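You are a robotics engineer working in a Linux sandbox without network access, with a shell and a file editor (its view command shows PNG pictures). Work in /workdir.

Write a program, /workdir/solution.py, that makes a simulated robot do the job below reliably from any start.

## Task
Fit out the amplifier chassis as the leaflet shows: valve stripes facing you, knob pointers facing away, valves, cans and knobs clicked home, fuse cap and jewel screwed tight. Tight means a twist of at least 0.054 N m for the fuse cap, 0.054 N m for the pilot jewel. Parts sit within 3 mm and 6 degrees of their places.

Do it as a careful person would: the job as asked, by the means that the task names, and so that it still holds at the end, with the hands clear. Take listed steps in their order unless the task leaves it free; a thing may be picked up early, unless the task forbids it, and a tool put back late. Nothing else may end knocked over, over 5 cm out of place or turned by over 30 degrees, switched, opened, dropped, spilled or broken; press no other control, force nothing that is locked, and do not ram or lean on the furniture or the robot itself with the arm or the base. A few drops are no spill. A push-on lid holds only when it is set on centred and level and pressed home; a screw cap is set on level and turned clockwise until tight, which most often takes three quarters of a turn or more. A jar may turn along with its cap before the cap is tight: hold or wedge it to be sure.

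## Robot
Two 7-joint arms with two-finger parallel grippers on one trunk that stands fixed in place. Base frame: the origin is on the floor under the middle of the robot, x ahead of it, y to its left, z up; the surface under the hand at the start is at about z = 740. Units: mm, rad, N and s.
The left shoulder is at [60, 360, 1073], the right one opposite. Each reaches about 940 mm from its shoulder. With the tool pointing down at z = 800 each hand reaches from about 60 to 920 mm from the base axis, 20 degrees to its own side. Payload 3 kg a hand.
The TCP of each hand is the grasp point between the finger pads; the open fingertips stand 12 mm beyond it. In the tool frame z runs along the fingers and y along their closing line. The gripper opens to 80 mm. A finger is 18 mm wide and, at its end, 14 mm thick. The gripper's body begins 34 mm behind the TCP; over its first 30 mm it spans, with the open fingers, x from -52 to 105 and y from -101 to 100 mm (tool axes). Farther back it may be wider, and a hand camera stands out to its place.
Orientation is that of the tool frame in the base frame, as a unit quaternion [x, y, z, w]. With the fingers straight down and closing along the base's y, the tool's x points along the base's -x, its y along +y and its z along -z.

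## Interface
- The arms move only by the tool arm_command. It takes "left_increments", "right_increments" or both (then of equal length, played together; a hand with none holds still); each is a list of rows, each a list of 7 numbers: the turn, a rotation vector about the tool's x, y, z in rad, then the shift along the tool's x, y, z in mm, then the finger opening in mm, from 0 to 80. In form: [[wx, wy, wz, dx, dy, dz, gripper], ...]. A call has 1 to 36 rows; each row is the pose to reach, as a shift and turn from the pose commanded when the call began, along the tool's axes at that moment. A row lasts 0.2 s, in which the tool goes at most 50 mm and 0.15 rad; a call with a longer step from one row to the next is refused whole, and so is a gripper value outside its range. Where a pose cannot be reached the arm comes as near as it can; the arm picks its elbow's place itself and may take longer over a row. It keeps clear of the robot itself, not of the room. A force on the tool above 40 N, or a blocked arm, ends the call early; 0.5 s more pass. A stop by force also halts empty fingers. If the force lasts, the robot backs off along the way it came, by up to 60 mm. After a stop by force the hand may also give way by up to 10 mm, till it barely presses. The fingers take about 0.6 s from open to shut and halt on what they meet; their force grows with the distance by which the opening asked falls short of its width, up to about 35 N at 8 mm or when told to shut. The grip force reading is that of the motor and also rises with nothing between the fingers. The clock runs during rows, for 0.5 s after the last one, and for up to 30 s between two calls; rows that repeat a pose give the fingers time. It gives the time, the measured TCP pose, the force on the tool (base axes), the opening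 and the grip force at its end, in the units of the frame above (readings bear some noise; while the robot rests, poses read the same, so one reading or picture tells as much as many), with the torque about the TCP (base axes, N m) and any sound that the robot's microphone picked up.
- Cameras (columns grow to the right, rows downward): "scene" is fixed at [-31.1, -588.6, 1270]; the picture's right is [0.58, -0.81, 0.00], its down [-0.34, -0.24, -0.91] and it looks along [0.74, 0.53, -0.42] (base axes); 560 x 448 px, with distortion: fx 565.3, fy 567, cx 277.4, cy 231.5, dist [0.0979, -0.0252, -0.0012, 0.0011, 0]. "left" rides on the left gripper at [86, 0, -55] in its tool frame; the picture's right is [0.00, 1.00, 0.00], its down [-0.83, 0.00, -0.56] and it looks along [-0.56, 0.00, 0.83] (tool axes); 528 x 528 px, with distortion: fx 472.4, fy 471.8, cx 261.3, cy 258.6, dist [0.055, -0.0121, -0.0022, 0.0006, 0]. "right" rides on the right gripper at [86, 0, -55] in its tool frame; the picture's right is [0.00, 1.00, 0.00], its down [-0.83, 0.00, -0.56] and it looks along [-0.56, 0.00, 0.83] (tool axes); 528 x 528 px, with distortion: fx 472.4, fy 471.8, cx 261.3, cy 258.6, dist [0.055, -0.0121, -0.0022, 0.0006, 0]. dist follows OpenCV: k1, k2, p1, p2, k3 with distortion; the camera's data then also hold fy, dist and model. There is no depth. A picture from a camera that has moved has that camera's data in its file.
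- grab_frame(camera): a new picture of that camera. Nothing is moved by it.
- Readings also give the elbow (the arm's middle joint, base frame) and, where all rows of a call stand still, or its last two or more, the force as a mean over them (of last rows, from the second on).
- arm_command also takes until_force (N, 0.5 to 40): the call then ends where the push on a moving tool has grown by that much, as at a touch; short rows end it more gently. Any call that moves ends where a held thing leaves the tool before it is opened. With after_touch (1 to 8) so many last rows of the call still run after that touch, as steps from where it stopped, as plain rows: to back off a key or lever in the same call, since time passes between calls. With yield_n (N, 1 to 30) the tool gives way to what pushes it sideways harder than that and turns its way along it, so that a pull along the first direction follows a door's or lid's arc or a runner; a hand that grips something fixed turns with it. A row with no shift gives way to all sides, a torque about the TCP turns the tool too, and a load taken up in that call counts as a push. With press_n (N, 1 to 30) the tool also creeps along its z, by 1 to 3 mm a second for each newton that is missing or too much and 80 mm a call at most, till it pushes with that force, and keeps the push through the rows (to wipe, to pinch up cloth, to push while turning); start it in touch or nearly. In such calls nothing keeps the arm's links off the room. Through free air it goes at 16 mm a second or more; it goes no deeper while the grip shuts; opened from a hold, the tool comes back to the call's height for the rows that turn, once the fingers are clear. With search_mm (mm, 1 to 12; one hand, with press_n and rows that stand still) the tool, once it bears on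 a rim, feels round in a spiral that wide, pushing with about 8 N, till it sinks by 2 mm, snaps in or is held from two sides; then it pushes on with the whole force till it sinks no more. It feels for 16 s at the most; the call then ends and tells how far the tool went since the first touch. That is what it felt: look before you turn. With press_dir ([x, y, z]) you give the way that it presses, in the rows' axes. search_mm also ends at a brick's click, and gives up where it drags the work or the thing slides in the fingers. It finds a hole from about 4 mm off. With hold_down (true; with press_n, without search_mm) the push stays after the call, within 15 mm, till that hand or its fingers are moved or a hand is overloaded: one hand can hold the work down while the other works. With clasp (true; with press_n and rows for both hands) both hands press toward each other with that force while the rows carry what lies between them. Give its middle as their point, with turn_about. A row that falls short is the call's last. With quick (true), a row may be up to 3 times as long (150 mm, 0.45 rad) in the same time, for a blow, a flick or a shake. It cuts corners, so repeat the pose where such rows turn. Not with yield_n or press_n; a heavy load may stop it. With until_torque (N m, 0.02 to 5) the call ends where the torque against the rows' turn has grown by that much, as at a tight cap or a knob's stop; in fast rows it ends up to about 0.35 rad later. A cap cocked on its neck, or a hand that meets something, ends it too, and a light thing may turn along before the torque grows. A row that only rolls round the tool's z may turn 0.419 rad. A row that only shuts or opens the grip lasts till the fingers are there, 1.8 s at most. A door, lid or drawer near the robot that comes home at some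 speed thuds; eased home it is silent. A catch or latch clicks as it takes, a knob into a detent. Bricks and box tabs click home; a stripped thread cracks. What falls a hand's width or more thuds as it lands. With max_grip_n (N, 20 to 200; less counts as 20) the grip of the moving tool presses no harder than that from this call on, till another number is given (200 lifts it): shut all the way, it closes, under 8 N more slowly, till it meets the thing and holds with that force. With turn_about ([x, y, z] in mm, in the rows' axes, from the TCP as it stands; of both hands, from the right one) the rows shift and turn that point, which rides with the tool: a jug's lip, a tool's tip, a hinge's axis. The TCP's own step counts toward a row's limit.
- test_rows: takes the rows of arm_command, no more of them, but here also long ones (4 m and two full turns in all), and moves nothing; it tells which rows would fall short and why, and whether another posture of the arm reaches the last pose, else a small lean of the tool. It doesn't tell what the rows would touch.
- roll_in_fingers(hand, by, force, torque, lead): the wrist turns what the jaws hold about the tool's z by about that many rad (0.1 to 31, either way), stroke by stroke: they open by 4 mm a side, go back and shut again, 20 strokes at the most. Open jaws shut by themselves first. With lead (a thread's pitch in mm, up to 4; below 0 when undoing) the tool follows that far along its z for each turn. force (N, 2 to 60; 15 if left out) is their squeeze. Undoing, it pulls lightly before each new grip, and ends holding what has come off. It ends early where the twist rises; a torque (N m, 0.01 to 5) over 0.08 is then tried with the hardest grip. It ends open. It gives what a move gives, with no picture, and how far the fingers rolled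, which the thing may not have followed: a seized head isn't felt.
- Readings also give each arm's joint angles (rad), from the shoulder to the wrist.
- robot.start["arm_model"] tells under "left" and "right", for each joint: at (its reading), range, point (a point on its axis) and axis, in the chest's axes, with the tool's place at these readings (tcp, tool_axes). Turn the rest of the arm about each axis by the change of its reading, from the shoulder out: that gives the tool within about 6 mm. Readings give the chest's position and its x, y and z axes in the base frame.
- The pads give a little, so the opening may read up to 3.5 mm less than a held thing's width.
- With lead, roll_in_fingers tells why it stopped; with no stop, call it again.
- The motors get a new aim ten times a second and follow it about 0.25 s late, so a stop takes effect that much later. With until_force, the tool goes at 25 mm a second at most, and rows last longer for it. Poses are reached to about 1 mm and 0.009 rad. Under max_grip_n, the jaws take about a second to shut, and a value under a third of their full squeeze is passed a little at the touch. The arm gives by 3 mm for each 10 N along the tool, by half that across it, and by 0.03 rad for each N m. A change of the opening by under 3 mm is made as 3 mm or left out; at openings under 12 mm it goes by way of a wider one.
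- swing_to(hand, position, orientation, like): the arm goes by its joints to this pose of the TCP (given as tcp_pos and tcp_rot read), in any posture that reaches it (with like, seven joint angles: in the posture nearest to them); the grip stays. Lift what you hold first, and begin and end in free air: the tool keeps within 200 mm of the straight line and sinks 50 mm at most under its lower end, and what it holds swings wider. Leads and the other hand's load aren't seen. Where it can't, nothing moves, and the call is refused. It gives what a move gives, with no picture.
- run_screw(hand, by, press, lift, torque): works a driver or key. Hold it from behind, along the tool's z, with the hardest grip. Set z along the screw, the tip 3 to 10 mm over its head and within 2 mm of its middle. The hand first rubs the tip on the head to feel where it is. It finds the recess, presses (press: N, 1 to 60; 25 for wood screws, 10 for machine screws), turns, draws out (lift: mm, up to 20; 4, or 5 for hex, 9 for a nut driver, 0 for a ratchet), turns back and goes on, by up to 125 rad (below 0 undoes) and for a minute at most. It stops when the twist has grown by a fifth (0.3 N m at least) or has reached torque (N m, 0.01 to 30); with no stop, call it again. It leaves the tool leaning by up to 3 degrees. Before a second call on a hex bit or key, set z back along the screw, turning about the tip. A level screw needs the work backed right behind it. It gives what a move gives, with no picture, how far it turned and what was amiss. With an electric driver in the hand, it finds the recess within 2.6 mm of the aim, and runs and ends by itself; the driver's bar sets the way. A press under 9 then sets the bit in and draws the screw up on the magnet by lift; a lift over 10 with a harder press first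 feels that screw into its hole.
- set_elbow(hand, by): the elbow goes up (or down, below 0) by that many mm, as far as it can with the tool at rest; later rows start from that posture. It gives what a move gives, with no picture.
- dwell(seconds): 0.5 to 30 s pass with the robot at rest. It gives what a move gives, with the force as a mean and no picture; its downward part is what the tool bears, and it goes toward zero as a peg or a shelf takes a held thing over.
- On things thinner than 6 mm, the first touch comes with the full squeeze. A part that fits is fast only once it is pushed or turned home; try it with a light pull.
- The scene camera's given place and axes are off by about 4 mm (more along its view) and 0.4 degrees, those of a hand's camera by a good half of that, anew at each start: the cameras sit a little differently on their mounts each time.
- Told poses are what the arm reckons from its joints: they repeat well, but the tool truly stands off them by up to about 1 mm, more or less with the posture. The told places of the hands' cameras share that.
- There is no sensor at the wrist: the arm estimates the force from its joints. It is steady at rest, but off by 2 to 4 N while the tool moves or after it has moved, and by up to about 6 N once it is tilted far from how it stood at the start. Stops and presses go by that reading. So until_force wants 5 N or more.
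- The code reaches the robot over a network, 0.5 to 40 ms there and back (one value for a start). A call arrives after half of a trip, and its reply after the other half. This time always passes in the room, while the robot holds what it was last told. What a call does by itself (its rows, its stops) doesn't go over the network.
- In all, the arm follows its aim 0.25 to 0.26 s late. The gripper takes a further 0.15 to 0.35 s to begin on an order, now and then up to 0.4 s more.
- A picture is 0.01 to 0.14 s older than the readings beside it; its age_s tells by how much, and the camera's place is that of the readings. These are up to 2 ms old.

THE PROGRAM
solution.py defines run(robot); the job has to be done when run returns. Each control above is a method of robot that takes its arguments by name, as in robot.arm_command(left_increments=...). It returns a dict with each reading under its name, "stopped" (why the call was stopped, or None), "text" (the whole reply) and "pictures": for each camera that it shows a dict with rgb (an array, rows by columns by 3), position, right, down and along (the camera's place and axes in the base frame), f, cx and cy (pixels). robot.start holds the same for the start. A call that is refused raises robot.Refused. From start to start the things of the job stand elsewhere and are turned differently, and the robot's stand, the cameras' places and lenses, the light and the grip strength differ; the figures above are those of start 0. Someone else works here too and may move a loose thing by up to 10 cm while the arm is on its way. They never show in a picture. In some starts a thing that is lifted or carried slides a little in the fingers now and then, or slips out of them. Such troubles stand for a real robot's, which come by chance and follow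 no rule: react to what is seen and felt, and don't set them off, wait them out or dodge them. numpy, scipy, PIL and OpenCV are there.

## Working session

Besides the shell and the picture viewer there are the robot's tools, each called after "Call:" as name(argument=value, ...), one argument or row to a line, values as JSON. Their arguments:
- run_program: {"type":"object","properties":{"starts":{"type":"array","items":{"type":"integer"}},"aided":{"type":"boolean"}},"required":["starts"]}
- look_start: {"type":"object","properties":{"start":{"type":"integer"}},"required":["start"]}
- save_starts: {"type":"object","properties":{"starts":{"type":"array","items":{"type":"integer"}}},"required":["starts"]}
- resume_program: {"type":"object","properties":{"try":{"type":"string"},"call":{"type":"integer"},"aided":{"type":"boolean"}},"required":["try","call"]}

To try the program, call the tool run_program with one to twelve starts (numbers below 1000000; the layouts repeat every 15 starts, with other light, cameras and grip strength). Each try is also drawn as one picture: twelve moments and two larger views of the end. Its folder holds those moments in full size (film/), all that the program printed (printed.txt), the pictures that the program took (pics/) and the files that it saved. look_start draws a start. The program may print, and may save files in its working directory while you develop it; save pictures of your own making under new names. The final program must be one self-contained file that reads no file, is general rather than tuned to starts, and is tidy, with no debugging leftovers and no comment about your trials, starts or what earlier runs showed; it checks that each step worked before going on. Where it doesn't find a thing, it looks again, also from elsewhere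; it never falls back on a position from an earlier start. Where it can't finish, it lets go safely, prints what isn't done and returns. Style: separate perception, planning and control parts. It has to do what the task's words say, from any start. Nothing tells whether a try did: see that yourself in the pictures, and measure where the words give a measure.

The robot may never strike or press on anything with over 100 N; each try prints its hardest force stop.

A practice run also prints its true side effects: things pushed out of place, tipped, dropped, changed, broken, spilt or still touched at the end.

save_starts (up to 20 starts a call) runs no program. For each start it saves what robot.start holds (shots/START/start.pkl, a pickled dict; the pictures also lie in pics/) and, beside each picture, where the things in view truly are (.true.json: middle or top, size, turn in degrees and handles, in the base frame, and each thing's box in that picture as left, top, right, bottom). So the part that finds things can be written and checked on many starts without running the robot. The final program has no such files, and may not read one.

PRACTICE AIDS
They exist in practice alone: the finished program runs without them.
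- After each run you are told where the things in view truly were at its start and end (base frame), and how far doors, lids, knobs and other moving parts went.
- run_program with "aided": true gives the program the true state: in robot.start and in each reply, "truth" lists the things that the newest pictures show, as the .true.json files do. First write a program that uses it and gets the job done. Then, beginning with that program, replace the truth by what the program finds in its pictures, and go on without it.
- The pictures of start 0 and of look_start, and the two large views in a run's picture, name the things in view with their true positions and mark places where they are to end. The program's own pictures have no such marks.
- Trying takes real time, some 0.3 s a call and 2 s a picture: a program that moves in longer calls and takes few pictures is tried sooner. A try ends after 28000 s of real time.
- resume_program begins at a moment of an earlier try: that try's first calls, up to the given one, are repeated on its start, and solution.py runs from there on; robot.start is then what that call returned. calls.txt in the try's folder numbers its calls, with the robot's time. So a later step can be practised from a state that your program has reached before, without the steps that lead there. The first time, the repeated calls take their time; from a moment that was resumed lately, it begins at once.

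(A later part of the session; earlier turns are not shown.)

```bash
cd /workdir/dev; cat src/00_head.py src/10_geometry.py src/20_model.py src/30_view.py
```

```text
"""Fits out the valve amplifier chassis in the order of its leaflet.

The hand cameras are calibrated on the chassis, the loose parts are found by
fitting their shapes to the pictures, and each part is brought into a grip from
above (by passing it from hand to hand, or by standing it up) before it is
pressed or screwed home.  Lengths are in mm, angles in degrees unless they are
joint angles, and a pose is a 4 x 4 matrix; most functions also take stacks.
"""
import itertools
from dataclasses import dataclass, field
from functools import cache, cached_property

import cv2
import numpy as np
from scipy import ndimage
from scipy.optimize import least_squares
from scipy.spatial.transform import Rotation


# =============================================================================
# Geometry
# =============================================================================

X, Y, Z = np.eye(3)


def length(vectors):
    return np.linalg.norm(vectors, axis=-1)


def unit(vectors):
    vectors = np.asarray(vectors, float)
    return vectors / np.maximum(length(vectors), 1e-9)[..., None]


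def wrap(degrees):
    return (degrees + 180) % 360 - 180


def angle_between(a, b):
    return np.degrees(np.arccos(np.clip(np.sum(unit(a) * unit(b), -1), -1, 1)))


def grid(*values):
    """Every combination of the values, as one flat array for each argument."""
    return [g.ravel().astype(float) for g in np.meshgrid(*values, indexing="ij")]


def rotation(vectors):
    """Rotation matrices of rotation vectors (rad)."""
    vectors = np.array(vectors, float)
    return Rotation.from_rotvec(vectors.reshape(-1, 3)).as_matrix().reshape(vectors.shape + (3,))


def rotation_vector(poses):
    """Rotation vectors (rad) of poses or rotation matrices."""
    matrices = np.array(poses[..., :3, :3])
    return Rotation.from_matrix(matrices.reshape(-1, 3, 3)).as_rotvec().reshape(matrices.shape[:-1])


def frame(axes, origin):
    axes, origin = np.asarray(axes, float), np.asarray(origin, float)
    pose = np.zeros(np.broadcast_shapes(axes.shape[:-2], origin.shape[:-1]) + (4, 4))
    pose[..., :3, :3], pose[..., :3, 3], pose[..., 3, 3] = axes, origin, 1
    return pose


def frame_along(z_axis, x_hint, origin):
    """The pose with this z axis whose x axis is nearest to the hint."""
    z_axis, x_hint = np.broadcast_arrays(unit(z_axis), x_hint)
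    y_axis = unit(np.cross(z_axis, x_hint + np.array([1e-6, 2e-6, 0])))
    return frame(np.stack([np.cross(y_axis, z_axis), y_axis, z_axis], -1), origin)


def shift(x=0.0, y=0.0, z=0.0):
    return frame(np.eye(3), np.stack(np.broadcast_arrays(x, y, z), -1))


def turn(axis, degrees):
    return frame(rotation(np.radians(degrees)[..., None] * axis), np.zeros(3))


def nudge(six):
    """The pose of a shift (first three numbers) and a turn (last three, degrees)."""
    six = np.asarray(six, float)
    return frame(rotation(np.radians(six[..., 3:])), six[..., :3])


def inverse(pose):
    axes = np.swapaxes(pose[..., :3, :3], -1, -2)
    return frame(axes, -(axes @ pose[..., :3, 3:])[..., 0])


def apply(pose, points):
    """Points (n x 3, or a single one) carried by a pose or by each of a stack."""
    points = np.asarray(points)
    if points.ndim == 1:
        return pose[..., :3, :3] @ points + pose[..., :3, 3]
    return points @ np.swapaxes(pose[..., :3, :3], -1, -2) + pose[..., None, :3, 3]


def origin(pose):
    return pose[..., :3, 3]


def axis(pose):
    return pose[..., :3, 2]


def heading(pose):
    return np.degrees(np.arctan2(pose[..., 1, 0], pose[..., 0, 0]))


def gap(a, b):
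    """How far two poses lie apart: distance and angle."""
    step = inverse(a) @ b
    return length(origin(step)), np.degrees(length(rotation_vector(step)))


def blend(a, b, fractions):
    """Poses on the straight way from a to b."""
    step, fractions = inverse(a) @ b, np.asarray(fractions)[..., None]
    return a @ frame(rotation(fractions * rotation_vector(step)), fractions * origin(step))


class Solid:
    """A box, or a cylinder along its z axis, given by the pose of its middle and its half sizes."""

    def __init__(self, pose, half, cylinder=False):
        self.pose, self.half, self.cylinder = pose, np.array(half, float), cylinder
        self.back = inverse(pose)
        self.bounds = origin(pose) + np.outer([-1, 1], abs(pose[:3, :3]) @ self.half)

    @classmethod
    def box(cls, low, high):
        low, high = np.array(low, float), np.array(high, float)
        return cls(shift(*(low + high) / 2), abs(high - low) / 2)

    @classmethod
    def rod(cls, radius, bottom, top, x=0.0, y=0.0):
        return cls(shift(x, y, (bottom + top) / 2), (radius, radius, (top - bottom) / 2), True)

    def at(self, pose):
        return Solid(pose @ self.pose, self.half, self.cylinder)

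    def distance(self, points):
        """Signed distance of points from the surface."""
        local = abs(points @ self.back[:3, :3].T + self.back[:3, 3])
        if self.cylinder:
            over = [np.hypot(local[..., 0], local[..., 1]) - self.half[0], local[..., 2] - self.half[2]]
        else:
            over = [local[..., i] - self.half[i] for i in range(3)]
        return np.sqrt(sum(np.maximum(o, 0) ** 2 for o in over)) + np.minimum(np.maximum.reduce(over), 0)

    def blocks(self, eye, points):
        """Which points the solid hides from an eye."""
        start = apply(self.back, eye)
        way = points @ self.back[:3, :3].T + self.back[:3, 3] - start + 1e-9
        enter, leave = np.zeros(way.shape[:-1]), np.ones(way.shape[:-1])
        for i in (2,) if self.cylinder else (0, 1, 2):
            a, b = (-self.half[i] - start[i]) / way[..., i], (self.half[i] - start[i]) / way[..., i]
            enter, leave = np.maximum(enter, np.minimum(a, b)), np.minimum(leave, np.maximum(a, b))
        if self.cylinder:
            square = np.sum(way[..., :2] ** 2, -1)
            middle = -(way[..., :2] @ start[:2]) / square
            root = np.sqrt(np.maximum(middle ** 2 - (start[:2] @ start[:2] - self.half[0] ** 2) / square, 0))
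            enter, leave = np.maximum(enter, middle - root), np.minimum(leave, middle + root)
        return enter < leave

    def surface(self, spacing):
        """Points spread over the surface."""
        ticks = [np.linspace(-h, h, int(np.ceil(2 * h / spacing)) + 1) for h in self.half]
        if self.cylinder:
            count = max(int(2 * np.pi * self.half[0] / spacing), 8)
            angles, heights = grid(np.arange(count) * 2 * np.pi / count, ticks[2])
            points = np.c_[self.half[0] * np.cos(angles), self.half[0] * np.sin(angles), heights]
            points = np.r_[points, [Z * self.half[2], -Z * self.half[2]]]
        else:
            points = np.stack(grid(*ticks), -1)
            points = points[np.any(abs(points) > self.half - 1e-6, axis=1)]
        return apply(self.pose, points)


def bunched(points, size=24):
    """Points sorted into bunches of neighbours (bunches x size x 3)."""
    if len(points) <= size:
        return np.resize(points, (1, size, 3))
    points = points[np.argsort(points[:, np.ptp(points, axis=0).argmax()])]
    half = size * ((len(points) + size - 1) // size // 2)
    return np.r_[bunched(points[:half]), bunched(points[half:])]


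def nearby(solids, middles, halves):
    """Each solid that may reach into some of a stack of boxes, and the indices of those boxes."""
    bounds = np.reshape([solid.bounds for solid in solids], (-1, 2, 3, 1))
    near = np.all((bounds[:, 0] < (middles + halves).T) & (bounds[:, 1] > (middles - halves).T), 1)
    return [(solids[i], np.flatnonzero(near[i])) for i in np.flatnonzero(near.any(1))]


def cloud_clearance(clouds, solids, reach):
    """For each of some small clouds of points, its least distance (up to reach) from the solids."""
    least, low, high = np.full(len(clouds), float(reach)), clouds.min(1), clouds.max(1)
    for solid, near in nearby(solids, (low + high) / 2, (high - low) / 2 + reach):
        least[near] = np.minimum(least[near], solid.distance(clouds[near]).min(1))
    return least


def clearance(poses, bunches, solids, reach=40.0):
    """For each pose, the least distance (up to reach) of the bunched points that it carries from the solids."""
    if len(poses) > 600:
        return np.concatenate([clearance(some, bunches, solids, reach) for some in np.array_split(poses, len(poses) // 300)])
    middles, points = bunches.mean(1), bunches.reshape(-1, 3).T.copy()
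    radii, low, high = length(bunches - middles[:, None]).max(1), points.min(1), points.max(1)
    least = np.full(len(poses), float(reach))
    for solid, near in nearby(solids, apply(poses, (low + high) / 2), abs(poses[:, :3, :3]) @ (high - low) / 2 + reach):
        rough = solid.distance(apply(poses[near], middles))
        pose, bunch = np.nonzero(rough - radii < np.minimum(least[near], (rough + radii).min(1))[:, None])
        if len(pose):
            np.minimum.at(least, near[pose], solid.distance(apply(poses[near[pose]], bunches[bunch])).min(1))
    return least


# =============================================================================
# The hand, the chassis and the parts
# =============================================================================

PAD_MIDDLE = 3.0        # along the tool's z, from the TCP
WIDE_OPEN = 80.0
FLIP = turn(X, 180)
CAMERA = frame_along((-0.562, 0, 0.827), Y, (86, 0, -55))
HAND_BODY = [
    Solid.box((-20, -102, -105), (20, 102, -34)),
    Solid.box((-52, -16, -76), (-30, 16, -40)),
    Solid(shift(93, 0, -63) @ turn(Y, -34), (13, 13, 13)),
    Solid(shift(53, 0, -79) @ turn(Y, -23), (32, 5, 5)),
    Solid.box((-24, -96, -150), (24, 96, -105)),
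    Solid.rod(45, -260, -112),
]
HAND_POINTS = np.concatenate([bunched(s.surface(12 if i < 4 else 30)) for i, s in enumerate(HAND_BODY)])


def fingers(opening):
    """The solids of both fingers, in the tool frame."""
    half = opening / 2
    steps = ((9, 0, 15, -7, 12), (10, 8, 21, -17, -7), (10, 8, 23, -22, -17), (11, 6, 25.5, -34, -22))
    return [Solid.box((-x, side * (half + inner), top), (x, side * (half + outer), tip))
            for side in (-1, 1) for x, inner, outer, top, tip in steps]


# The chassis frame has its origin in the middle of the deck; x points away from the user, y to the left.
MAT_LEVEL, TABLE_LEVEL = -53.0, -65.0
TABLE_HEIGHT = 740.0
SOCKET_TOP, DECK_PRINT = 14.0, -1.2
POWER_SOCKETS = [(62, 84), (62, 28), (62, -28), (62, -84)]
PREAMP_SOCKETS = [(-10, 140), (-10, 60)]
RECTIFIER_SOCKET = (-10, -56)
SOCKETS = POWER_SOCKETS + PREAMP_SOCKETS + [RECTIFIER_SOCKET]
SHAFTS = [(-72, 155), (-72, 97), (-72, 39), (-72, -19)]
FUSE_HOLDER, LAMP = (-10, -150), (-72, -150)
RINGS = [(114, 255), (42, 255), (-30, 255), (-102, 255), (42, 327), (-30, 327), (-102, 327)]
FUSE_STAND = (31, -245)
TABLE_EDGE = -203.0
TABLE = Solid.box((TABLE_EDGE, -1500, -110), (600, 1500, TABLE_LEVEL))
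MAT = Solid.box((-172, -380, TABLE_LEVEL), (358, 380, MAT_LEVEL))
CHASSIS = [Solid.box((-102, -195, MAT_LEVEL), (98, 195, DECK_PRINT))] + [
    Solid.box((x0, side * y0, 0), (x1, side * y1, top))
    for side in (-1, 1) for x0, x1, y0, y1, top in ((46, 77, 123, 187, 65), (33, 91, 130, 180, 55))]
LEAFLET = Solid(shift(156, 0, MAT_LEVEL) @ turn(Y, 27) @ shift(40, 0, 150), (40, 209, 152))
STANDS = [Solid.rod(17.5, MAT_LEVEL, -37, *ring) for ring in RINGS] + [Solid.rod(8, MAT_LEVEL, -41, *FUSE_STAND)]
FITTINGS = ([Solid.rod(17, 0, SOCKET_TOP, *socket) for socket in SOCKETS]
            + [Solid.rod(3, 0, 14, *shaft) for shaft in SHAFTS]
            + [Solid.rod(10, 0, 18, *FUSE_HOLDER), Solid.rod(10, 0, 16, *LAMP)])
FIXTURES = [TABLE, MAT, LEAFLET, *CHASSIS, *STANDS, *FITTINGS]
SUPPORTS = [TABLE, MAT, CHASSIS[0]]


def ground_level(points):
    """The height of the table, the mat or the deck under some points."""
    levels = [np.where(np.all(abs(points - origin(s.pose))[..., :2] < s.half[:2], -1), origin(s.pose)[2] + s.half[2], TABLE_LEVEL)
              for s in SUPPORTS]
    return np.max(levels, 0)


@dataclass(eq=False)
class Kind:
    """The shape of a part: turned round its z axis, with its bottom at the origin and its mark on +x."""
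    name: str
    length: float
    width: float
    body: list          # solids that it takes up
    opaque: list        # solids that hide its own edges
    sides: list         # (radius, height, radius, height, weight) of the lines of its outline
    rims: list          # (radius, height, weight, style) of its circular edges
    paint: list         # (radius, lowest, highest, colour, radius of the outline, weight) of its coloured bands
    crown: float        # the height at which it is held from above
    waists: tuple       # the heights at which it may be held from the side
    family: str = "small"

    def __post_init__(self):
        self.points = bunched(np.concatenate([solid.surface(6) for solid in self.body]))
        self.middle = Z * self.length / 2
        self.profile = np.array([(s.half[0], origin(s.pose)[2] + height) for s in self.body
                                 for height in np.linspace(-s.half[2], s.half[2], int(s.half[2] / 2.5) + 2)])

    def lowest_line(self, poses):
        """Points along the underside of the part."""
        down = unit(axis(poses) * axis(poses)[..., 2:] - Z)
        return (origin(poses)[..., None, :] + self.profile[:, 1:] * axis(poses)[..., None, :]
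                + self.profile[:, :1] * down[..., None, :])


STEP, BRIGHT_LINE, DARK_LINE = 0, 1, -1
BASE_RADIUS, BASE_BOTTOM, BASE_TOP = 15.82, 14.9, 33.6


def valve(name, size, glass, colour):
    shoulder, mica = size - 11.1, glass - 1.8
    return Kind(
        name, size, 2 * max(glass, BASE_RADIUS),
        body=[Solid.rod(10, 0, BASE_BOTTOM), Solid.rod(BASE_RADIUS, BASE_BOTTOM, BASE_TOP),
              Solid.rod(glass, BASE_TOP, size - 6), Solid.rod(glass - 5, size - 6, size)],
        opaque=[Solid.rod(BASE_RADIUS - 0.4, BASE_BOTTOM + 0.3, BASE_TOP - 0.3), Solid.rod(7, 45, size - 17),
                Solid.rod(mica - 1, 45.5, 46.5), Solid.rod(mica - 1, size - 18, size - 17), Solid.rod(8, 3, BASE_BOTTOM),
                Solid.rod(glass - 2, shoulder + 0.5, size - 5), Solid.rod(glass - 0.4, shoulder + 0.2, shoulder + 1)],
        sides=[(BASE_RADIUS, BASE_BOTTOM, BASE_RADIUS, BASE_TOP, 2.0), (glass, 40, glass, shoulder, 0.4),
               (glass - 0.2, shoulder, glass - 3.4, size - 4.5, 0.4), (glass - 3.4, size - 4.5, 6, size - 1, 0.4)],
        rims=[(BASE_RADIUS, BASE_BOTTOM, 1.5, STEP), (BASE_RADIUS, BASE_TOP, 0.8, STEP), (glass, shoulder, 0.8, STEP),
              (mica, 46.5, 0.8, BRIGHT_LINE), (mica, size - 17.3, 0.8, BRIGHT_LINE)],
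        paint=[(BASE_RADIUS, BASE_BOTTOM, BASE_TOP, colour, BASE_RADIUS, 2.0), (glass - 3, 46, size - 3, "grey", glass, 1.0),
               (6, 2, 11, "grey", 10, 0.0)],
        crown=size - (19 if size > 80 else 15), waists=(24, 18, 31, *np.arange(38.0, size - 10, 7)), family="valve")


def drum(name, size, radius, colour, crown, waists, chamfer=0.0, rims=(), family="small"):
    top = size - chamfer
    return Kind(name, size, 2 * radius, body=[Solid.rod(radius, 0, size)],
                opaque=[Solid.rod(radius - 0.3, 0.2, top - 0.2), Solid.rod(radius - chamfer - 0.3, 0.2, size - 0.2)],
                sides=[(radius, 0, radius, top, 1.0)],
                rims=[(radius, 0, 1.0, STEP), (radius - 0.7 * chamfer, size, 1.0, STEP), *rims],
                paint=[(radius, 0, size, colour, radius, 1.0)], crown=crown, waists=waists, family=family)


POWER = valve("power valve", 106.0, 16.4, "dark")
RECTIFIER = valve("rectifier valve", 90.0, 16.4, "orange")
PREAMP = valve("preamp valve", 78.0, 14.35, "red")
CAN = drum("screening can", 84.6, 20.55, "grey", 68.0, (14, 7, 24, 34, 42.5, 51, 61, 71, 78), 0.3,
           [(20.55, 82.3, 0.8, DARK_LINE), (18.45, 0, 1.0, STEP), (6.8, 84.6, 1.5, STEP)], family="can")
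KNOB = drum("pointer knob", 18.0, 11.15, "bright", 13.0, (9, 12, 6), 1.0, [(11.15, 14.0, 0.6, DARK_LINE), (3.3, 0, 2.0, STEP)])
CAP = drum("fuse cap", 25.0, 10.15, "dark", 23.0, (12.5, 17), 0.8, [(10.15, 21.0, 0.6, DARK_LINE), (7.1, 0, 2.0, STEP)])
FUSE = drum("mains fuse", 32.0, 3.0, "slim", 30.0, (6, 26), 0.0, [(3.0, 6.0, 2.0, STEP), (3.0, 26.0, 2.0, STEP)], family="fuse")
JEWEL = Kind("pilot jewel", 20.0, 19.7, body=[Solid.rod(9.9, 0, 12), Solid.rod(7.7, 12, 16.3), Solid.rod(4, 16.3, 20)],
             opaque=[Solid.rod(9.5, 0.2, 11.6), Solid.rod(7, 11, 16), Solid.rod(3.6, 16, 19.8)],
             sides=[(9.85, 0, 9.85, 12, 1.0), (8.9, 12, 7.5, 16.3, 1.0), (7.5, 16.3, 3.8, 20, 1.0)],
             rims=[(9.85, 0, 0.7, STEP), (6.8, 0, 1.0, STEP), (8.9, 12, 1.0, STEP), (3.8, 20, 0.5, STEP)],
             paint=[(8, 12, 19, "red", 8.5, 1.0), (9.8, 0, 12, "grey", 9.8, 0.3)], crown=12.0, waists=(7, 10))
KINDS = [POWER, RECTIFIER, PREAMP, CAN, FUSE, JEWEL, CAP, KNOB]


MARKED = (POWER, RECTIFIER, PREAMP, KNOB)


CLICKED, DROPPED, SCREWED = "clicked", "dropped", "screwed"


@dataclass(eq=False)
class Seat:
    """Where a part is to end, and how it gets home."""
    kind: Kind
    pose: np.ndarray
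    fastening: str
    entry: float        # how far above its end the part first meets the chassis
    catch: float        # how far above its end it comes to rest, at most, once it has found its way in
    play: float         # how far off centre it still finds its way in

    def __str__(self):
        return f"{self.kind.name} at ({origin(self.pose)[0]:.0f}, {origin(self.pose)[1]:.0f})"


FACING_USER = turn(Z, 180)
THREAD_PITCH, THREAD_TURN = 1.5, 720
VALVES = [(POWER, POWER_SOCKETS), (RECTIFIER, [RECTIFIER_SOCKET]), (PREAMP, PREAMP_SOCKETS)]
SEATS = ([Seat(kind, shift(x, y) @ FACING_USER, CLICKED, 14, 12.3, 1.3) for kind, sockets in VALVES for x, y in sockets]
         + [Seat(CAN, shift(x, y), CLICKED, 78, 12, 1.3) for x, y in PREAMP_SOCKETS]
         + [Seat(FUSE, shift(*FUSE_HOLDER, -1), DROPPED, 19, 10, 0.7), Seat(JEWEL, shift(*LAMP, 3), SCREWED, 13, 6, 1.2),
            Seat(CAP, shift(*FUSE_HOLDER, 10.5), SCREWED, 21, 6, 1.2)]
         + [Seat(KNOB, shift(x, y, 1), CLICKED, 13, 10, 1.2) for x, y in SHAFTS])

# =============================================================================
# Perception: pictures and the chassis
# =============================================================================

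def lookup(image, pixels):
    """Bilinear samples of an image at pixels (any shape by 2)."""
    flat = np.nan_to_num(pixels.reshape(-1, 2)).astype(np.float32)
    padded = np.pad(flat, ((0, -len(flat) % 512 + 512), (0, 0))).reshape(-1, 512, 2)
    values = cv2.remap(image, padded, None, cv2.INTER_LINEAR, borderMode=cv2.BORDER_REPLICATE)
    return values.reshape((-1,) + image.shape[2:])[:len(flat)].reshape(pixels.shape[:-1] + image.shape[2:])


def blur(image, sigma):
    return cv2.GaussianBlur(image, (0, 0), sigma)


class View:
    """A picture, the pose of the hand that took it, and the solids that may hide things in it."""

    def __init__(self, picture, tool, mount, hands=(), fixed=(), mat_tone=None):
        self.rgb = picture["rgb"].astype(np.float32)
        self.grey = np.log(self.rgb.mean(2) + 8)
        self.focal = np.array([picture["f"], picture["fy"]], float)
        self.centre = np.array([picture["cx"], picture["cy"]], float)
        self.lens = np.array(picture["dist"], float)
        self.tool, self.mount, self.hands, self.fixed = tool, mount, list(hands), list(fixed)
        self.smoothed, self.mat_tone = {}, mat_tone

    def smooth(self, sigma):
        sigma = round(sigma * 2) / 2
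        if sigma not in self.smoothed:
            self.smoothed[sigma] = blur(self.rgb, sigma)
        return self.smoothed[sigma]

    @property
    def pose(self):
        return self.tool @ self.mount

    @property
    def eye(self):
        return origin(self.pose)

    def project(self, points, pose=None):
        pose = self.pose if pose is None else pose
        local = (points - origin(pose)) @ pose[:3, :3]
        x, y = np.clip(np.moveaxis(local[..., :2] / np.maximum(local[..., 2:], 1e-3), -1, 0), -1, 1)
        k1, k2, p1, p2, k3 = self.lens
        r2 = x * x + y * y
        radial = 1 + r2 * (k1 + r2 * (k2 + r2 * k3))
        bent = [x * radial + 2 * p1 * x * y + p2 * (r2 + 2 * x * x), y * radial + p1 * (r2 + 2 * y * y) + 2 * p2 * x * y]
        return np.stack(bent, -1) * self.focal + self.centre

    def shows(self, points, others=()):
        """Which points lie inside the picture and behind none of the solids."""
        pixels = self.project(points)
        shown = np.all((pixels > 3) & (pixels < np.array(self.grey.shape[::-1]) - 4), -1)
        for solid in [*self.hands, *self.fixed, *others]:
            shown &= ~solid.blocks(self.eye, points)
        return shown

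    def covered_by(self, solids, grow=0):
        """A mask of the pixels on which the solids lie."""
        mask = np.zeros(self.grey.shape, np.uint8)
        for solid in solids:
            points = solid.surface(max(solid.half.max() / 10, 4))
            points = points[(points - self.eye) @ axis(self.pose) > 15]
            if len(points) > 2:
                cv2.fillConvexPoly(mask, cv2.convexHull(np.round(self.project(points)).astype(np.int32)), 1)
        return cv2.dilate(mask, np.ones((2 * grow + 1,) * 2)) > 0

    @cached_property
    def tones(self):
        """For each pixel: log brightness, red against green, and green against blue."""
        red, green, blue = np.moveaxis(np.log(self.smooth(1.0) + 4), 2, 0)
        return np.stack([(red + green + blue) / 3, red - green, green - blue], 2)

    def plan_view(self, image, pose, half, step):
        """The image as it lies on a square of a pose's xy plane: rows along x, columns along y."""
        ticks = np.arange(-half, half + step / 2, step)
        points = apply(pose, np.stack(grid(ticks, ticks, [0]), -1)).reshape(len(ticks), len(ticks), 3)
        return lookup(image, self.project(points)), ticks, points


def circle(radius, degrees):
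    angles = np.radians(degrees)
    return radius * np.stack([np.cos(angles), np.sin(angles), 0 * angles], -1)


@dataclass
class Landmark:
    """A ring of dots on the chassis: the pin holes of a socket or the dial round a shaft."""
    centre: np.ndarray
    dots: np.ndarray
    dot_radius: float
    sign: int

    def response(self, patch, step):
        """How well the ring fits round each pixel of a plan view of the grey image."""
        size = self.dot_radius / step
        spots = self.sign * (blur(patch, 0.6 * size) - blur(patch, 1.4 * size))
        each = np.sort([ndimage.shift(spots, -dot[:2] / step, order=1) for dot in self.dots], 0)
        return each.mean(0), each[1]


PIN_HOLES = circle(8.75, np.arange(22.5, 360, 45))
DIAL_DOTS = circle(15.0, np.arange(-135, 136, 33.75))
LANDMARKS = ([Landmark(np.array([x, y, SOCKET_TOP]), PIN_HOLES, 1.6, -1) for x, y in SOCKETS]
             + [Landmark(np.array([x, y, DECK_PRINT]), DIAL_DOTS, 1.0, 1) for x, y in SHAFTS])


def find_chassis(view, around):
    """The rough pose of the chassis from the pattern of its sockets, or None."""
    step, socket = 1.0, LANDMARKS[0]
    plane = shift(around[0], around[1], TABLE_HEIGHT - TABLE_LEVEL + SOCKET_TOP)
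    patch, ticks, points = view.plan_view(view.grey, plane, 300, step)
    holes = blur(patch, 7 / step) - blur(patch, 2.5 / step)
    pins = blur(patch, 1.4 * socket.dot_radius / step) - blur(patch, 0.6 * socket.dot_radius / step)
    ring = np.mean([ndimage.shift(pins, dot[:2] / step, order=1) for dot in circle(8.75, np.arange(0, 360, 15))], 0)
    likely = np.clip(np.minimum(holes / 0.25, ring / 0.025), 0, 1) * view.shows(points)
    likely = blur(cv2.dilate(likely.astype(np.float32), np.ones((5, 5))), 1.0)
    best_score, best = 0, None
    for yaw in np.arange(-24, 24.1, 1.0):
        spots = apply(turn(Z, yaw), np.c_[SOCKETS, np.zeros(len(SOCKETS))])
        score = sum(np.roll(likely, -np.round(spot[:2] / step).astype(int), (0, 1)) for spot in spots)
        if score.max() > best_score:
            row, column = np.unravel_index(score.argmax(), score.shape)
            best_score, best = score.max(), plane @ shift(ticks[row], ticks[column], -SOCKET_TOP) @ turn(Z, yaw)
    return best if best_score > 4.2 else None


def sight_landmarks(view, chassis, search, others=()):
    """Landmarks seen within some mm of where they are expected: chassis points and their pixels."""
    step, found = 0.33, []
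    for mark in LANDMARKS:
        place = chassis @ shift(*mark.centre)
        if view.shows(apply(place, mark.dots * 1.15), others).sum() < len(mark.dots):
            continue
        patch, ticks, _ = view.plan_view(view.grey, place, length(mark.dots[0]) + search + 4, step)
        mean, weakest = mark.response(patch, step)
        inside = np.maximum.outer(abs(ticks), abs(ticks)) <= search
        peak = np.array(np.unravel_index(np.argmax(np.where(inside, mean + weakest, -np.inf)), mean.shape))
        peak += np.array(np.unravel_index(mean[peak[0] - 1:peak[0] + 2, peak[1] - 1:peak[1] + 2].argmax(), (3, 3))) - 1
        if weakest[tuple(peak)] < max(0.02, 0.35 * mean[tuple(peak)]):
            continue
        lines = (mean[peak[0] - 1:peak[0] + 2, peak[1]], mean[peak[0], peak[1] - 1:peak[1] + 2])
        fine = [np.clip((a - c) / (2 * min(a - 2 * b + c, -1e-9)), -1, 1) for a, b, c in lines]
        found.append(np.r_[mark.centre, view.project(apply(place, np.r_[ticks[peak] + np.array(fine) * step, 0]))])
    found = np.reshape(found, (-1, 5))
    return found[:, :3], found[:, 3:]


def calibrate(views, chassis):
    """The camera's true place on the hand, and the chassis as this arm reckons it."""
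    sightings = [(view, *sight_landmarks(view, chassis, 7)) for view in views]
    sightings = [s for s in sightings if len(s[1]) >= 4]
    if len(sightings) < 3:
        return None

    def unpack(x):
        return CAMERA @ nudge(x[:6]), chassis @ nudge([*x[6:9], 0, 0, x[9]])

    def misfit(x):
        mount, placed = unpack(x)
        errors = [view.project(apply(placed, points), view.tool @ mount) - pixels for view, points, pixels in sightings]
        return np.r_[np.concatenate(errors).ravel(), x[:3] / 2.5, x[3:6] / 0.25]

    fit = least_squares(misfit, np.zeros(10), loss="soft_l1")
    return unpack(fit.x) if np.median(abs(fit.fun)) < 1.0 else None
```

```bash
cd /workdir/dev; cat src/55_bench.py src/60_skills.py
```

```text
# =============================================================================
# Control: moving about the bench and looking at it
# =============================================================================

class Bench:
    """Both arms, and what they know of the things in front of them."""

    PARKS = {"left": shift(380, 560, 1170) @ turn(Y, 180), "right": shift(380, -500, 1170) @ turn(Y, 180)}
    UNEXPLORED = [Solid.box((200, -2000, 0), (2000, 2000, 900)), Solid.box((640, -2000, 0), (2000, 2000, 1030))]
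    OVERVIEWS = [(610, 60), (520, -80), (520, 200), (700, 200), (700, -80)]
    SURVEY = {"right": [(-150, -90), (-110, -310), (0, -340), (110, -310)],
              "left": [(-150, 110), (-110, 350), (10, 380), (120, 320)]}

    def __init__(self, robot):
        self.arms = [Arm(robot, side) for side in ("right", "left")]
        self.scene = None

    def other(self, arm):
        return self.arms[arm is self.arms[0]]

    def obstacles(self, arm, *without):
        return (self.scene.obstacles(*without) if self.scene else self.UNEXPLORED) + arm_solids(self.other(arm))

    def travel(self, arm, goals, costs=0.0, detour=True):
        """Takes a hand to the best of some poses to which there is a way, if need be by way of its parking place."""
        obstacles, goals = self.obstacles(arm), np.reshape(goals, (-1, 4, 4))
        for _ in range(3 if len(goals) else 0):
            arm.raise_elbow()
            joints, effort = postures(arm, goals, obstacles)
            order = np.argsort(effort + costs)[:min(np.isfinite(effort).sum(), 6)]
            way = next(filter(None, (plan_travel(arm, goals[i], joints[i], obstacles) for i in order)), None)
            if way:
                path, room = way
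                room = ndimage.minimum_filter1d(room, 3)[1:]
                if arm.part:    # a load is set off gently
                    room = np.minimum(room, 9 + 0.12 * gap(path[0], path[1:])[0] + 0.3 * gap(path[0], path[1:])[1])
                if arm.follow(path, np.clip(1.3 * room, 7, 40), np.clip(0.4 * room, 3, 7)):
                    return arm.raise_elbow()
                print('travel short', arm.side, np.round(gap(path[-1], arm.pose)), np.round(arm.joints, 2).tolist())  #D
                if arm.reading["stopped"]:
                    raise Trouble(f"the {arm.side} arm was stopped on its way")
            if len(order) and detour and not self.parked(arm):
                print('detour', arm.side)  #D
                self.park(arm)
            elif not way:
                break
        if len(goals) == 1:
            arm.failed.append(goals[0])
        raise Trouble(f"the {arm.side} arm has no way to go")

    def parked(self, arm):
        return gap(arm.pose, arm.base @ self.PARKS[arm.side])[0] < 70

    def park(self, arm):
        """Takes a hand out of the way.  One that keeps finding no path is raised and swung there by its joints."""
        if self.parked(arm):
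            return
        yaws, rises = grid((0, -45, 45, -90, 90), (0, 60))
        places = shift(z=rises) @ arm.base @ self.PARKS[arm.side] @ turn(Z, yaws)
        arm.stalls += 1
        if arm.stalls % 3:
            self.travel(arm, places, abs(yaws) / 60 + rises / 60, detour=False)
        else:
            print('SWING', arm.side)  #D
            arm.feel(shift(z=150) @ arm.pose, 8)
            arm.swing_to(places[0])
        arm.stalls = 0

    def view(self, arm):
        hands = [solid.at(arm.pose) for solid in fingers(arm.opening)]
        other = self.other(arm)
        hands += hand_solids(other.pose, other.opening) + link_solids(other.chain, other.joints)
        return View(arm.picture(), arm.pose, arm.mount, hands, CHASSIS if self.scene else (), arm.mat_tone)

    def look(self, arm, target, distance, tilt=0.0, azimuth=180.0, roll=None, without=()):
        """A view of a target from about the wished side, in a list that is empty if the arm cannot get there."""
        goals, costs = plan_looks(arm, np.array(target, float), distance, tilt, azimuth, roll, self.obstacles(arm, *without))
        try:
            self.travel(arm, goals, costs)
        except Trouble:
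            return []
        return [self.view(arm)]

    def find_chassis(self):
        """Makes the chassis the origin of all poses."""
        for arm, around in itertools.product(self.arms, self.OVERVIEWS):
            self.park(self.other(arm))
            for view in self.look(arm, (*around, TABLE_HEIGHT - TABLE_LEVEL), 450, 20, roll=0):
                chassis = find_chassis(view, around)
                if chassis is not None:
                    for each in self.arms:
                        each.reckon_from(chassis)
                    self.scene = Scene()
                    return
        raise Trouble("the chassis is nowhere to be seen")

    def calibrate(self, arm):
        """Measures where the arm's camera sits on its hand, and where the chassis stands for this arm."""
        own = 1 if arm.side == "left" else -1
        angles = [(34, 180, 0), (34, 230, 50), (34, 130, -50), (8, 180, 0), (25, 180 - own * 90, -own * 90),
                  (12, 180 - own * 20, 180), (48, 180 - own * 20, -own * 20)]
        views = []
        for distance in (270, 320):
            for angle in angles:
                views += self.look(arm, (30, 20, SOCKET_TOP + 1), distance, *angle)
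            found = calibrate(views, np.eye(4))
            if found:
                arm.mount = found[0]
                return arm.reckon_from(found[1])
        raise Trouble(f"the {arm.side} camera could not be calibrated")

    def survey_views(self, arm, tilt=0.0):
        self.park(self.other(arm))
        views = [view for spot in self.SURVEY[arm.side] for view in self.look(arm, (*spot, MAT_LEVEL + 1), 370, tilt)]
        if views and arm.mat_tone is None:
            arm.mat_tone = measure_mat_tone(views)
        for view in views:
            view.mat_tone = arm.mat_tone
        return views

    def explore(self):
        """Finds the chassis, calibrates both arms on it, and finds the parts."""
        self.find_chassis()
        views = []
        for arm in self.arms:
            self.park(self.other(arm))
            self.calibrate(arm)
            views += self.survey_views(arm)
        self.scene.update(views, survey=True)

    def survey(self, tilt):
        self.scene.update([view for arm in self.arms for view in self.survey_views(arm, tilt)], survey=True)

    def inspect(self, arm, part):
        """Looks closely at a part from two sides, and returns it as it is then found."""
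        along = 90.0 if stands(part.pose) else heading(frame_along(Z, axis(part.pose), part.middle))
        side = along + (90 if part.kind.family in ("valve", "fuse") or stands(part.pose) else 0)
        distance = 140 + 0.4 * part.kind.length
        for arm, other in ((arm, self.other(arm)), (self.other(arm), arm)):
            self.park(other)
            views = [view for azimuth in (side, side + 180) for view in self.look(arm, part.middle + 6 * Z, distance, 35, azimuth, without=[part])]
            if views:
                break
        else:
            raise Trouble(f"the {part.kind.name} cannot be looked at")
        distance, found = nearest(part, self.scene.update(views))
        if not found:
            distance, found = nearest(part, self.look_around(arm, part))
        if distance > 25:
            raise Trouble(f"the {part.kind.name} is not where it was")
        if not found.read_mark(views) and part.kind in (KNOB, CAP) and is_reversed(part.kind, found.pose, views):
            found.pose = upended(part.kind, found.pose)
            found.read_mark(views)
        return found

    def look_around(self, arm, part):
        """The parts that are found round the place where one was."""
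        views = [view for azimuth in (130, 230) for view in self.look(arm, part.middle + 6 * Z, 320, 15, azimuth)]
        return self.scene.update(views)


# =============================================================================
# Control: handling parts
# =============================================================================

class Hands:
    """The moves by which a part is picked up, shifted, passed on and put down."""

    FAINT = 0.13            # edges that agree less than this with a picture are not those of the part
    SURE = 0.40             # how well they should agree with two pictures before a second hand takes hold

    def __init__(self, bench):
        self.bench, self.scene = bench, bench.scene

    def take(self, arm, part):
        """Shuts the jaws on a part."""
        arm.set_jaws(0, max_grip_n=200)
        print('take', arm.side, part.kind.name, 'opening', arm.opening)  #D
        if not arm.grips(part.kind):
            arm.failed.append(arm.pose)
            arm.set_jaws(max(arm.opening, part.kind.width) + 8)
            arm.move(arm.pose @ shift(z=-STANDOFF), 12)
            raise Trouble(f"the jaws did not shut on the {part.kind.name}")
        grip = inverse(arm.pose) @ part.pose
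        arm.part, part.grip = part, grip if by_its_ends(grip) else squared(grip)
        if part.kind is FUSE and axis(part.grip)[2] > 0:    # it is the same either way up
            part.grip = upended(FUSE, part.grip)

    def let_go(self, arm, play=PLAY):
        part, arm.part = arm.part, None
        part.pose, part.grip = arm.pose @ part.grip, None
        arm.set_jaws(part.kind.width + play)
        return part

    def check_grip(self, arm, *onlookers):
        """Measures how the part lies in the fingers, with the hand's own camera and those of other hands.

        Tells how well that agrees with the pictures, and whether they show the part's mark."""
        part, views = arm.part, [self.bench.view(each) for each in (arm, *onlookers)]
        grip, agreement = (part.grip, 0.0) if by_its_ends(part.grip) else fit_in_hand(part.kind, arm.pose, part.grip, views)
        print('grip', arm.side, len(views), 'agree %.2f' % agreement, 'moved', apply(grip, part.kind.middle) - apply(part.grip, part.kind.middle), '%.1f deg' % angle_between(axis(grip), axis(part.grip)), GRIP(grip))  #D
        if agreement > self.FAINT:
            part.grip = grip
        part.pose = arm.pose @ part.grip
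        mark_shown = part.read_mark(views)
        TRUTH(self.bench, part)  #D
        return agreement, mark_shown

    def pick_up(self, pick):
        arm, part = pick.arm, pick.part
        self.bench.park(self.bench.other(arm))
        arm.set_jaws(pick.opening)
        self.bench.travel(arm, part.pose @ pick.grasp @ shift(z=-STANDOFF))
        view = self.bench.view(arm)
        neighbours = [solid for other in self.scene.loose if other is not part for solid in other.solids()]
        pose, agreement = track(part.kind, part.pose, view, neighbours)
        colour = colour_score(part.kind, pose[None], [Colours(view)])[0][0]
        print('track agree %.2f colour %.2f' % (agreement, colour), 'moved', apply(pose, part.kind.middle) - part.middle)  #D
        if agreement + 0.5 * colour < 0.25:
            raise Trouble(f"the {part.kind.name} has been moved")
        part.pose = pose
        goal = pose @ pick.grasp
        arm.reach(goal @ shift(z=-STANDOFF + 12), within=0.5)
        short = arm.feel(goal, 9)
        print('descent short %.1f' % short)  #D
        if short > 3.5:
            arm.failed.append(goal)
            arm.move(goal @ shift(z=-STANDOFF), 12)
            raise Trouble(f"the fingers met something on their way to the {part.kind.name}")
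        self.take(arm, part)
        self.scene.loose.remove(part)
        arm.follow(plan_lift(arm, self.scene.obstacles()), np.array([5, 10, 15]))
        self.check_grip(arm)

    def drag(self, arm, start, end):
        """Presses the shut fingertips on a part and draws it over the ground."""
        self.bench.park(self.bench.other(arm))
        arm.set_jaws(0)
        self.bench.travel(arm, shift(z=22) @ start)
        arm.feel(shift(z=-8) @ start, 5, 4)
        down = (-arm.pose[2, :3]).tolist()
        arm.stay(3, press_n=5, press_dir=down)
        arm.move(shift(*origin(end) - origin(start)) @ arm.pose, 2, press_n=5, press_dir=down)
        arm.follow(shift(z=np.array([0, 4, 45])) @ arm.pose, np.array([1, 15]))

    def set_down(self, arm, effort=None):
        """Leaves the held part in the open, where it can be picked up in a better grasp."""
        self.bench.park(self.bench.other(arm))
        pose = plan_set_down(arm, self.bench.arms, self.scene.obstacles(), effort)
        if pose is None:
            raise Trouble(f"there is no room to set the {arm.part.kind.name} down")
        self.bench.travel(arm, shift(z=35) @ pose @ inverse(arm.part.grip))
        self.check_grip(arm)
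        goal = pose @ turn(Z, heading(inverse(pose) @ arm.part.pose)) @ inverse(arm.part.grip)
        arm.reach(shift(z=20) @ goal, within=0.5)
        arm.feel(shift(z=-3) @ goal, 6, 3)
        self.scene.loose.append(self.let_go(arm))
        arm.move(arm.pose @ shift(z=-STANDOFF), 12)

    def meet(self, holder, guest, visits):
        """Brings the guest before the held part, for the first of the visits that can be made; returns that one."""
        opening = holder.part.kind.width + PLAY
        guest.set_jaws(opening)
        for visit in visits[:10]:
            meetings = plan_meetings(holder, guest, visit, STANDOFF, opening, self.scene.obstacles())
            for hold, wait in itertools.islice(meetings, 3):
                try:
                    if max(gap(holder.pose, hold)) > 1:
                        if clearance(hold[None], moving_points(holder), arm_solids(guest), 60)[0] < 50 or gap(holder.pose, guest.pose)[0] < 200:
                            self.bench.park(guest)
                        self.bench.travel(holder, hold)
                    self.bench.travel(guest, wait)
                    return visit
                except Lost:
                    raise
                except Trouble as trouble:
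                    print('meet:', trouble)  #D
                    continue
        raise Trouble(f"the hands cannot meet at the {holder.part.kind.name}")

    def hand_over(self, holder, visits):
        """Passes the part to the other hand, unless what that hand sees of it calls for another plan."""
        guest, part = self.bench.other(holder), holder.part
        print('visits', [GRIP(inverse(v)) for v in visits[:3]])  #D
        visit = self.meet(holder, guest, visits)
        planned = part.grip
        if self.check_grip(holder, guest)[0] < self.SURE - 0.03 * len(holder.failed):
            holder.failed.append(holder.pose)
            raise Trouble(f"the {part.kind.name} cannot be made out in the {holder.side} hand")
        distance, angle = gap(planned @ shift(*part.kind.middle), part.grip @ shift(*part.kind.middle))
        if distance > 6 or angle > 9 or share_part(part.kind, inverse(part.grip), visit[None])[0] < 2:
            return
        goal = part.pose @ visit
        guest.reach(goal @ shift(z=-STANDOFF + 10), within=0.5)
        if guest.feel(goal, 10) > 4:
            guest.failed.append(goal)
            guest.move(goal @ shift(z=-STANDOFF), 12)
            raise Trouble(f"the {guest.side} hand met something on its way to the {part.kind.name}")
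        self.take(guest, part)
        holder.part = None
        holder.set_jaws(part.kind.width + PLAY)
        holder.move(holder.pose @ shift(z=-STANDOFF), 12)
        guest.stay()
        self.bench.park(holder)
        self.check_grip(guest)


class Fitter:
    """The moves by which a held part is made fast in its seat."""

    NUDGES = [(0, 0), (1, 0), (-1, 0), (0, 1), (0, -1), (2, 0), (-2, 0)]    # in units of the seat's play, x towards the camera
    PUSH = 26               # N
    SCREW_GRIP = 26         # N; at this the fingers slip long before a thread strips
    TIGHT = 0.08            # N m

    def __init__(self, hands):
        self.hands, self.bench, self.scene, self.redone = hands, hands.bench, hands.scene, []

    @staticmethod
    def height(arm, seat):
        """How far the held part stands above its seat."""
        return origin(arm.pose @ arm.part.grip)[2] - origin(seat.pose)[2]

    def lift_out(self, arm, seat):
        arm.move(shift(z=seat.entry + 12 - self.height(arm, seat)) @ arm.pose, 5)

    def aim(self, arm, seat):
        """Measures the grip anew above a seat, and returns the tool pose that puts the part on it."""
        part, mark_shown = arm.part, self.hands.check_grip(arm)[1]
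        goal = seat.pose @ turn(Z, 0 if seat.kind in MARKED else heading(part.pose)) @ inverse(part.grip)
        room = hand_room(goal[None], seat.kind.width + 6, self.scene.around(seat), floor=-1)[0]
        if room < -1 or not is_final(seat.kind, inverse(part.grip)) or (seat.kind in MARKED and not mark_shown):
            raise Trouble(f"the {seat.kind.name} has slid in the fingers")
        return goal

    def enter(self, arm, seat):
        """Lowers the part until it rests in its seat, trying a little to each side if it does not go in."""
        for attempt, nudge_by in enumerate(self.NUDGES):
            goal = self.aim(arm, seat)
            goal = shift(*apply(turn(Z, heading(goal)), seat.play * np.array([*nudge_by, 0]))) @ goal
            arm.reach(shift(z=seat.entry + 4) @ goal, 6)
            arm.feel(shift(z=-1.5) @ goal, 7, 3)
            print('touch at %.1f' % self.height(arm, seat), 'nudge', nudge_by, arm.force)  #D
            if seat.kind is FUSE and attempt > 2 and self.height(arm, seat) > seat.catch:
                arm.press(8, search_mm=2)
            if self.height(arm, seat) < seat.catch:
                return
            self.lift_out(arm, seat)
        raise Trouble(f"the {seat} does not go in")

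    def push_home(self, arm, seat):
        """Presses the part until it clicks.  If it sticks, it is rocked about its axis, and gripped anew if it can stand."""
        arm.sounds.clear()
        about = shift(*origin(seat.pose))
        for rock in (0, 2.5, 5):
            if rock:
                arm.press(14, about @ turn(Z, rock * np.sin(np.linspace(0, 2 * np.pi, 17))) @ inverse(about) @ arm.pose)
            if rock and self.height(arm, seat) < seat.entry - 7.5:
                arm.set_jaws(seat.kind.width + 4)
                arm.set_jaws(0)
            arm.press(30 if rock else self.PUSH)
            print('pressed', rock, 'to %.1f' % self.height(arm, seat), arm.sounds, arm.force)  #D
            if any("snap" in sound or "click" in sound for sound in arm.sounds):
                return
        self.lift_out(arm, seat)
        raise Trouble(f"the {seat} did not click")

    def screw_home(self, arm, seat, stroke):
        """Turns the part clockwise, stroke by stroke, and tells whether it came to hold against the twist asked for."""
        about = frame_along(Z, X, origin(arm.pose @ arm.part.grip))
        start, angles, turned = inverse(about) @ arm.pose, np.linspace(0, -stroke, stroke // 6 + 1), 0.0
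        while turned < 2 * THREAD_TURN and len(angles) > 2:
            sunk = np.minimum(turned + angles[0] - angles, THREAD_TURN) / 360 * THREAD_PITCH
            path = about @ turn(Z, angles) @ shift(z=-sunk) @ start
            freest = 2 + twisting_room(path[2:], seat.kind, self.scene.around(seat)).argmax()
            tight = turned >= THREAD_TURN and arm.move(path[freest], turn_speed=7.5) and arm.resists_twist(self.TIGHT)
            if tight:
                path = path[freest - 2:freest + 1]
            if not turned or arm.move(path[0], turn_speed=7.5):
                arm.set_jaws(0)
                arm.follow(path, turn_speed=7.5, max_grip_n=self.SCREW_GRIP)
                arm.set_jaws(seat.kind.width + 6.5)
                turned += np.ptp(angles)
            else:
                angles = angles[1:]     # the hand met something on its way back
            print('stroke to', turned, 'tight', tight, 'freest', freest, arm.force, arm.sounds)  #D
            if tight:
                return True
        return False

    def look_at_seat(self, arm, seat):
        """The part as the hand's camera shows it in its seat, and whether it is home and turned as it should be."""
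        view = self.bench.view(arm)
        if seat.kind is FUSE and holder_is_empty(view):
            raise Lost("the fuse is not in its holder")
        pose, agreement = track(seat.kind, seat.pose, view, self.scene.installed())
        part = Part(seat.kind, pose)
        part.read_mark([view])
        off = inverse(seat.pose) @ part.pose
        print('SEATED', seat, 'agree %.2f' % agreement, 'off', origin(off), 'tilt %.1f yaw %.1f' % (angle_between(axis(off), Z), heading(off)))  #D
        TRUTH(self.bench, part)  #D
        return part, agreement > 0.2 and origin(off)[2] < 2.2 and (not part.marked or abs(heading(off)) < 4.5)

    def install(self, arm, seat, tool, stroke):
        """Puts the held part on its seat, makes it fast, and checks it; one that sits badly is taken off again."""
        self.bench.park(self.bench.other(arm))
        self.bench.travel(arm, shift(z=seat.entry + 12) @ tool)
        self.enter(arm, seat)
        if seat.fastening == CLICKED:
            self.push_home(arm, seat)
        tight = seat.fastening == SCREWED and self.screw_home(arm, seat, stroke)
        part, seated = self.hands.let_go(arm, 8), arm.pose
        arm.follow(shift(z=np.array([0, 20, 50])) @ seated, np.array([6, 15]))
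        seen, right = self.look_at_seat(arm, seat)
        if not (right or tight) and self.redone.count(seat) < 2:
            self.redone.append(seat)
            if seen.marked:
                part.roll(heading(inverse(part.pose) @ seen.pose))
            arm.feel(seated, 9)
            self.hands.take(arm, part)
            self.lift_out(arm, seat)
            raise Trouble(f"the {seat} did not sit right")
        if not right:
            print(f"The {seat} could not be seen to sit right.")
        if seat.fastening == SCREWED and not tight:
            print(f"The {seat} could not be felt to be tight.")
        self.scene.fitted[seat] = Part(seat.kind, seat.pose)
```

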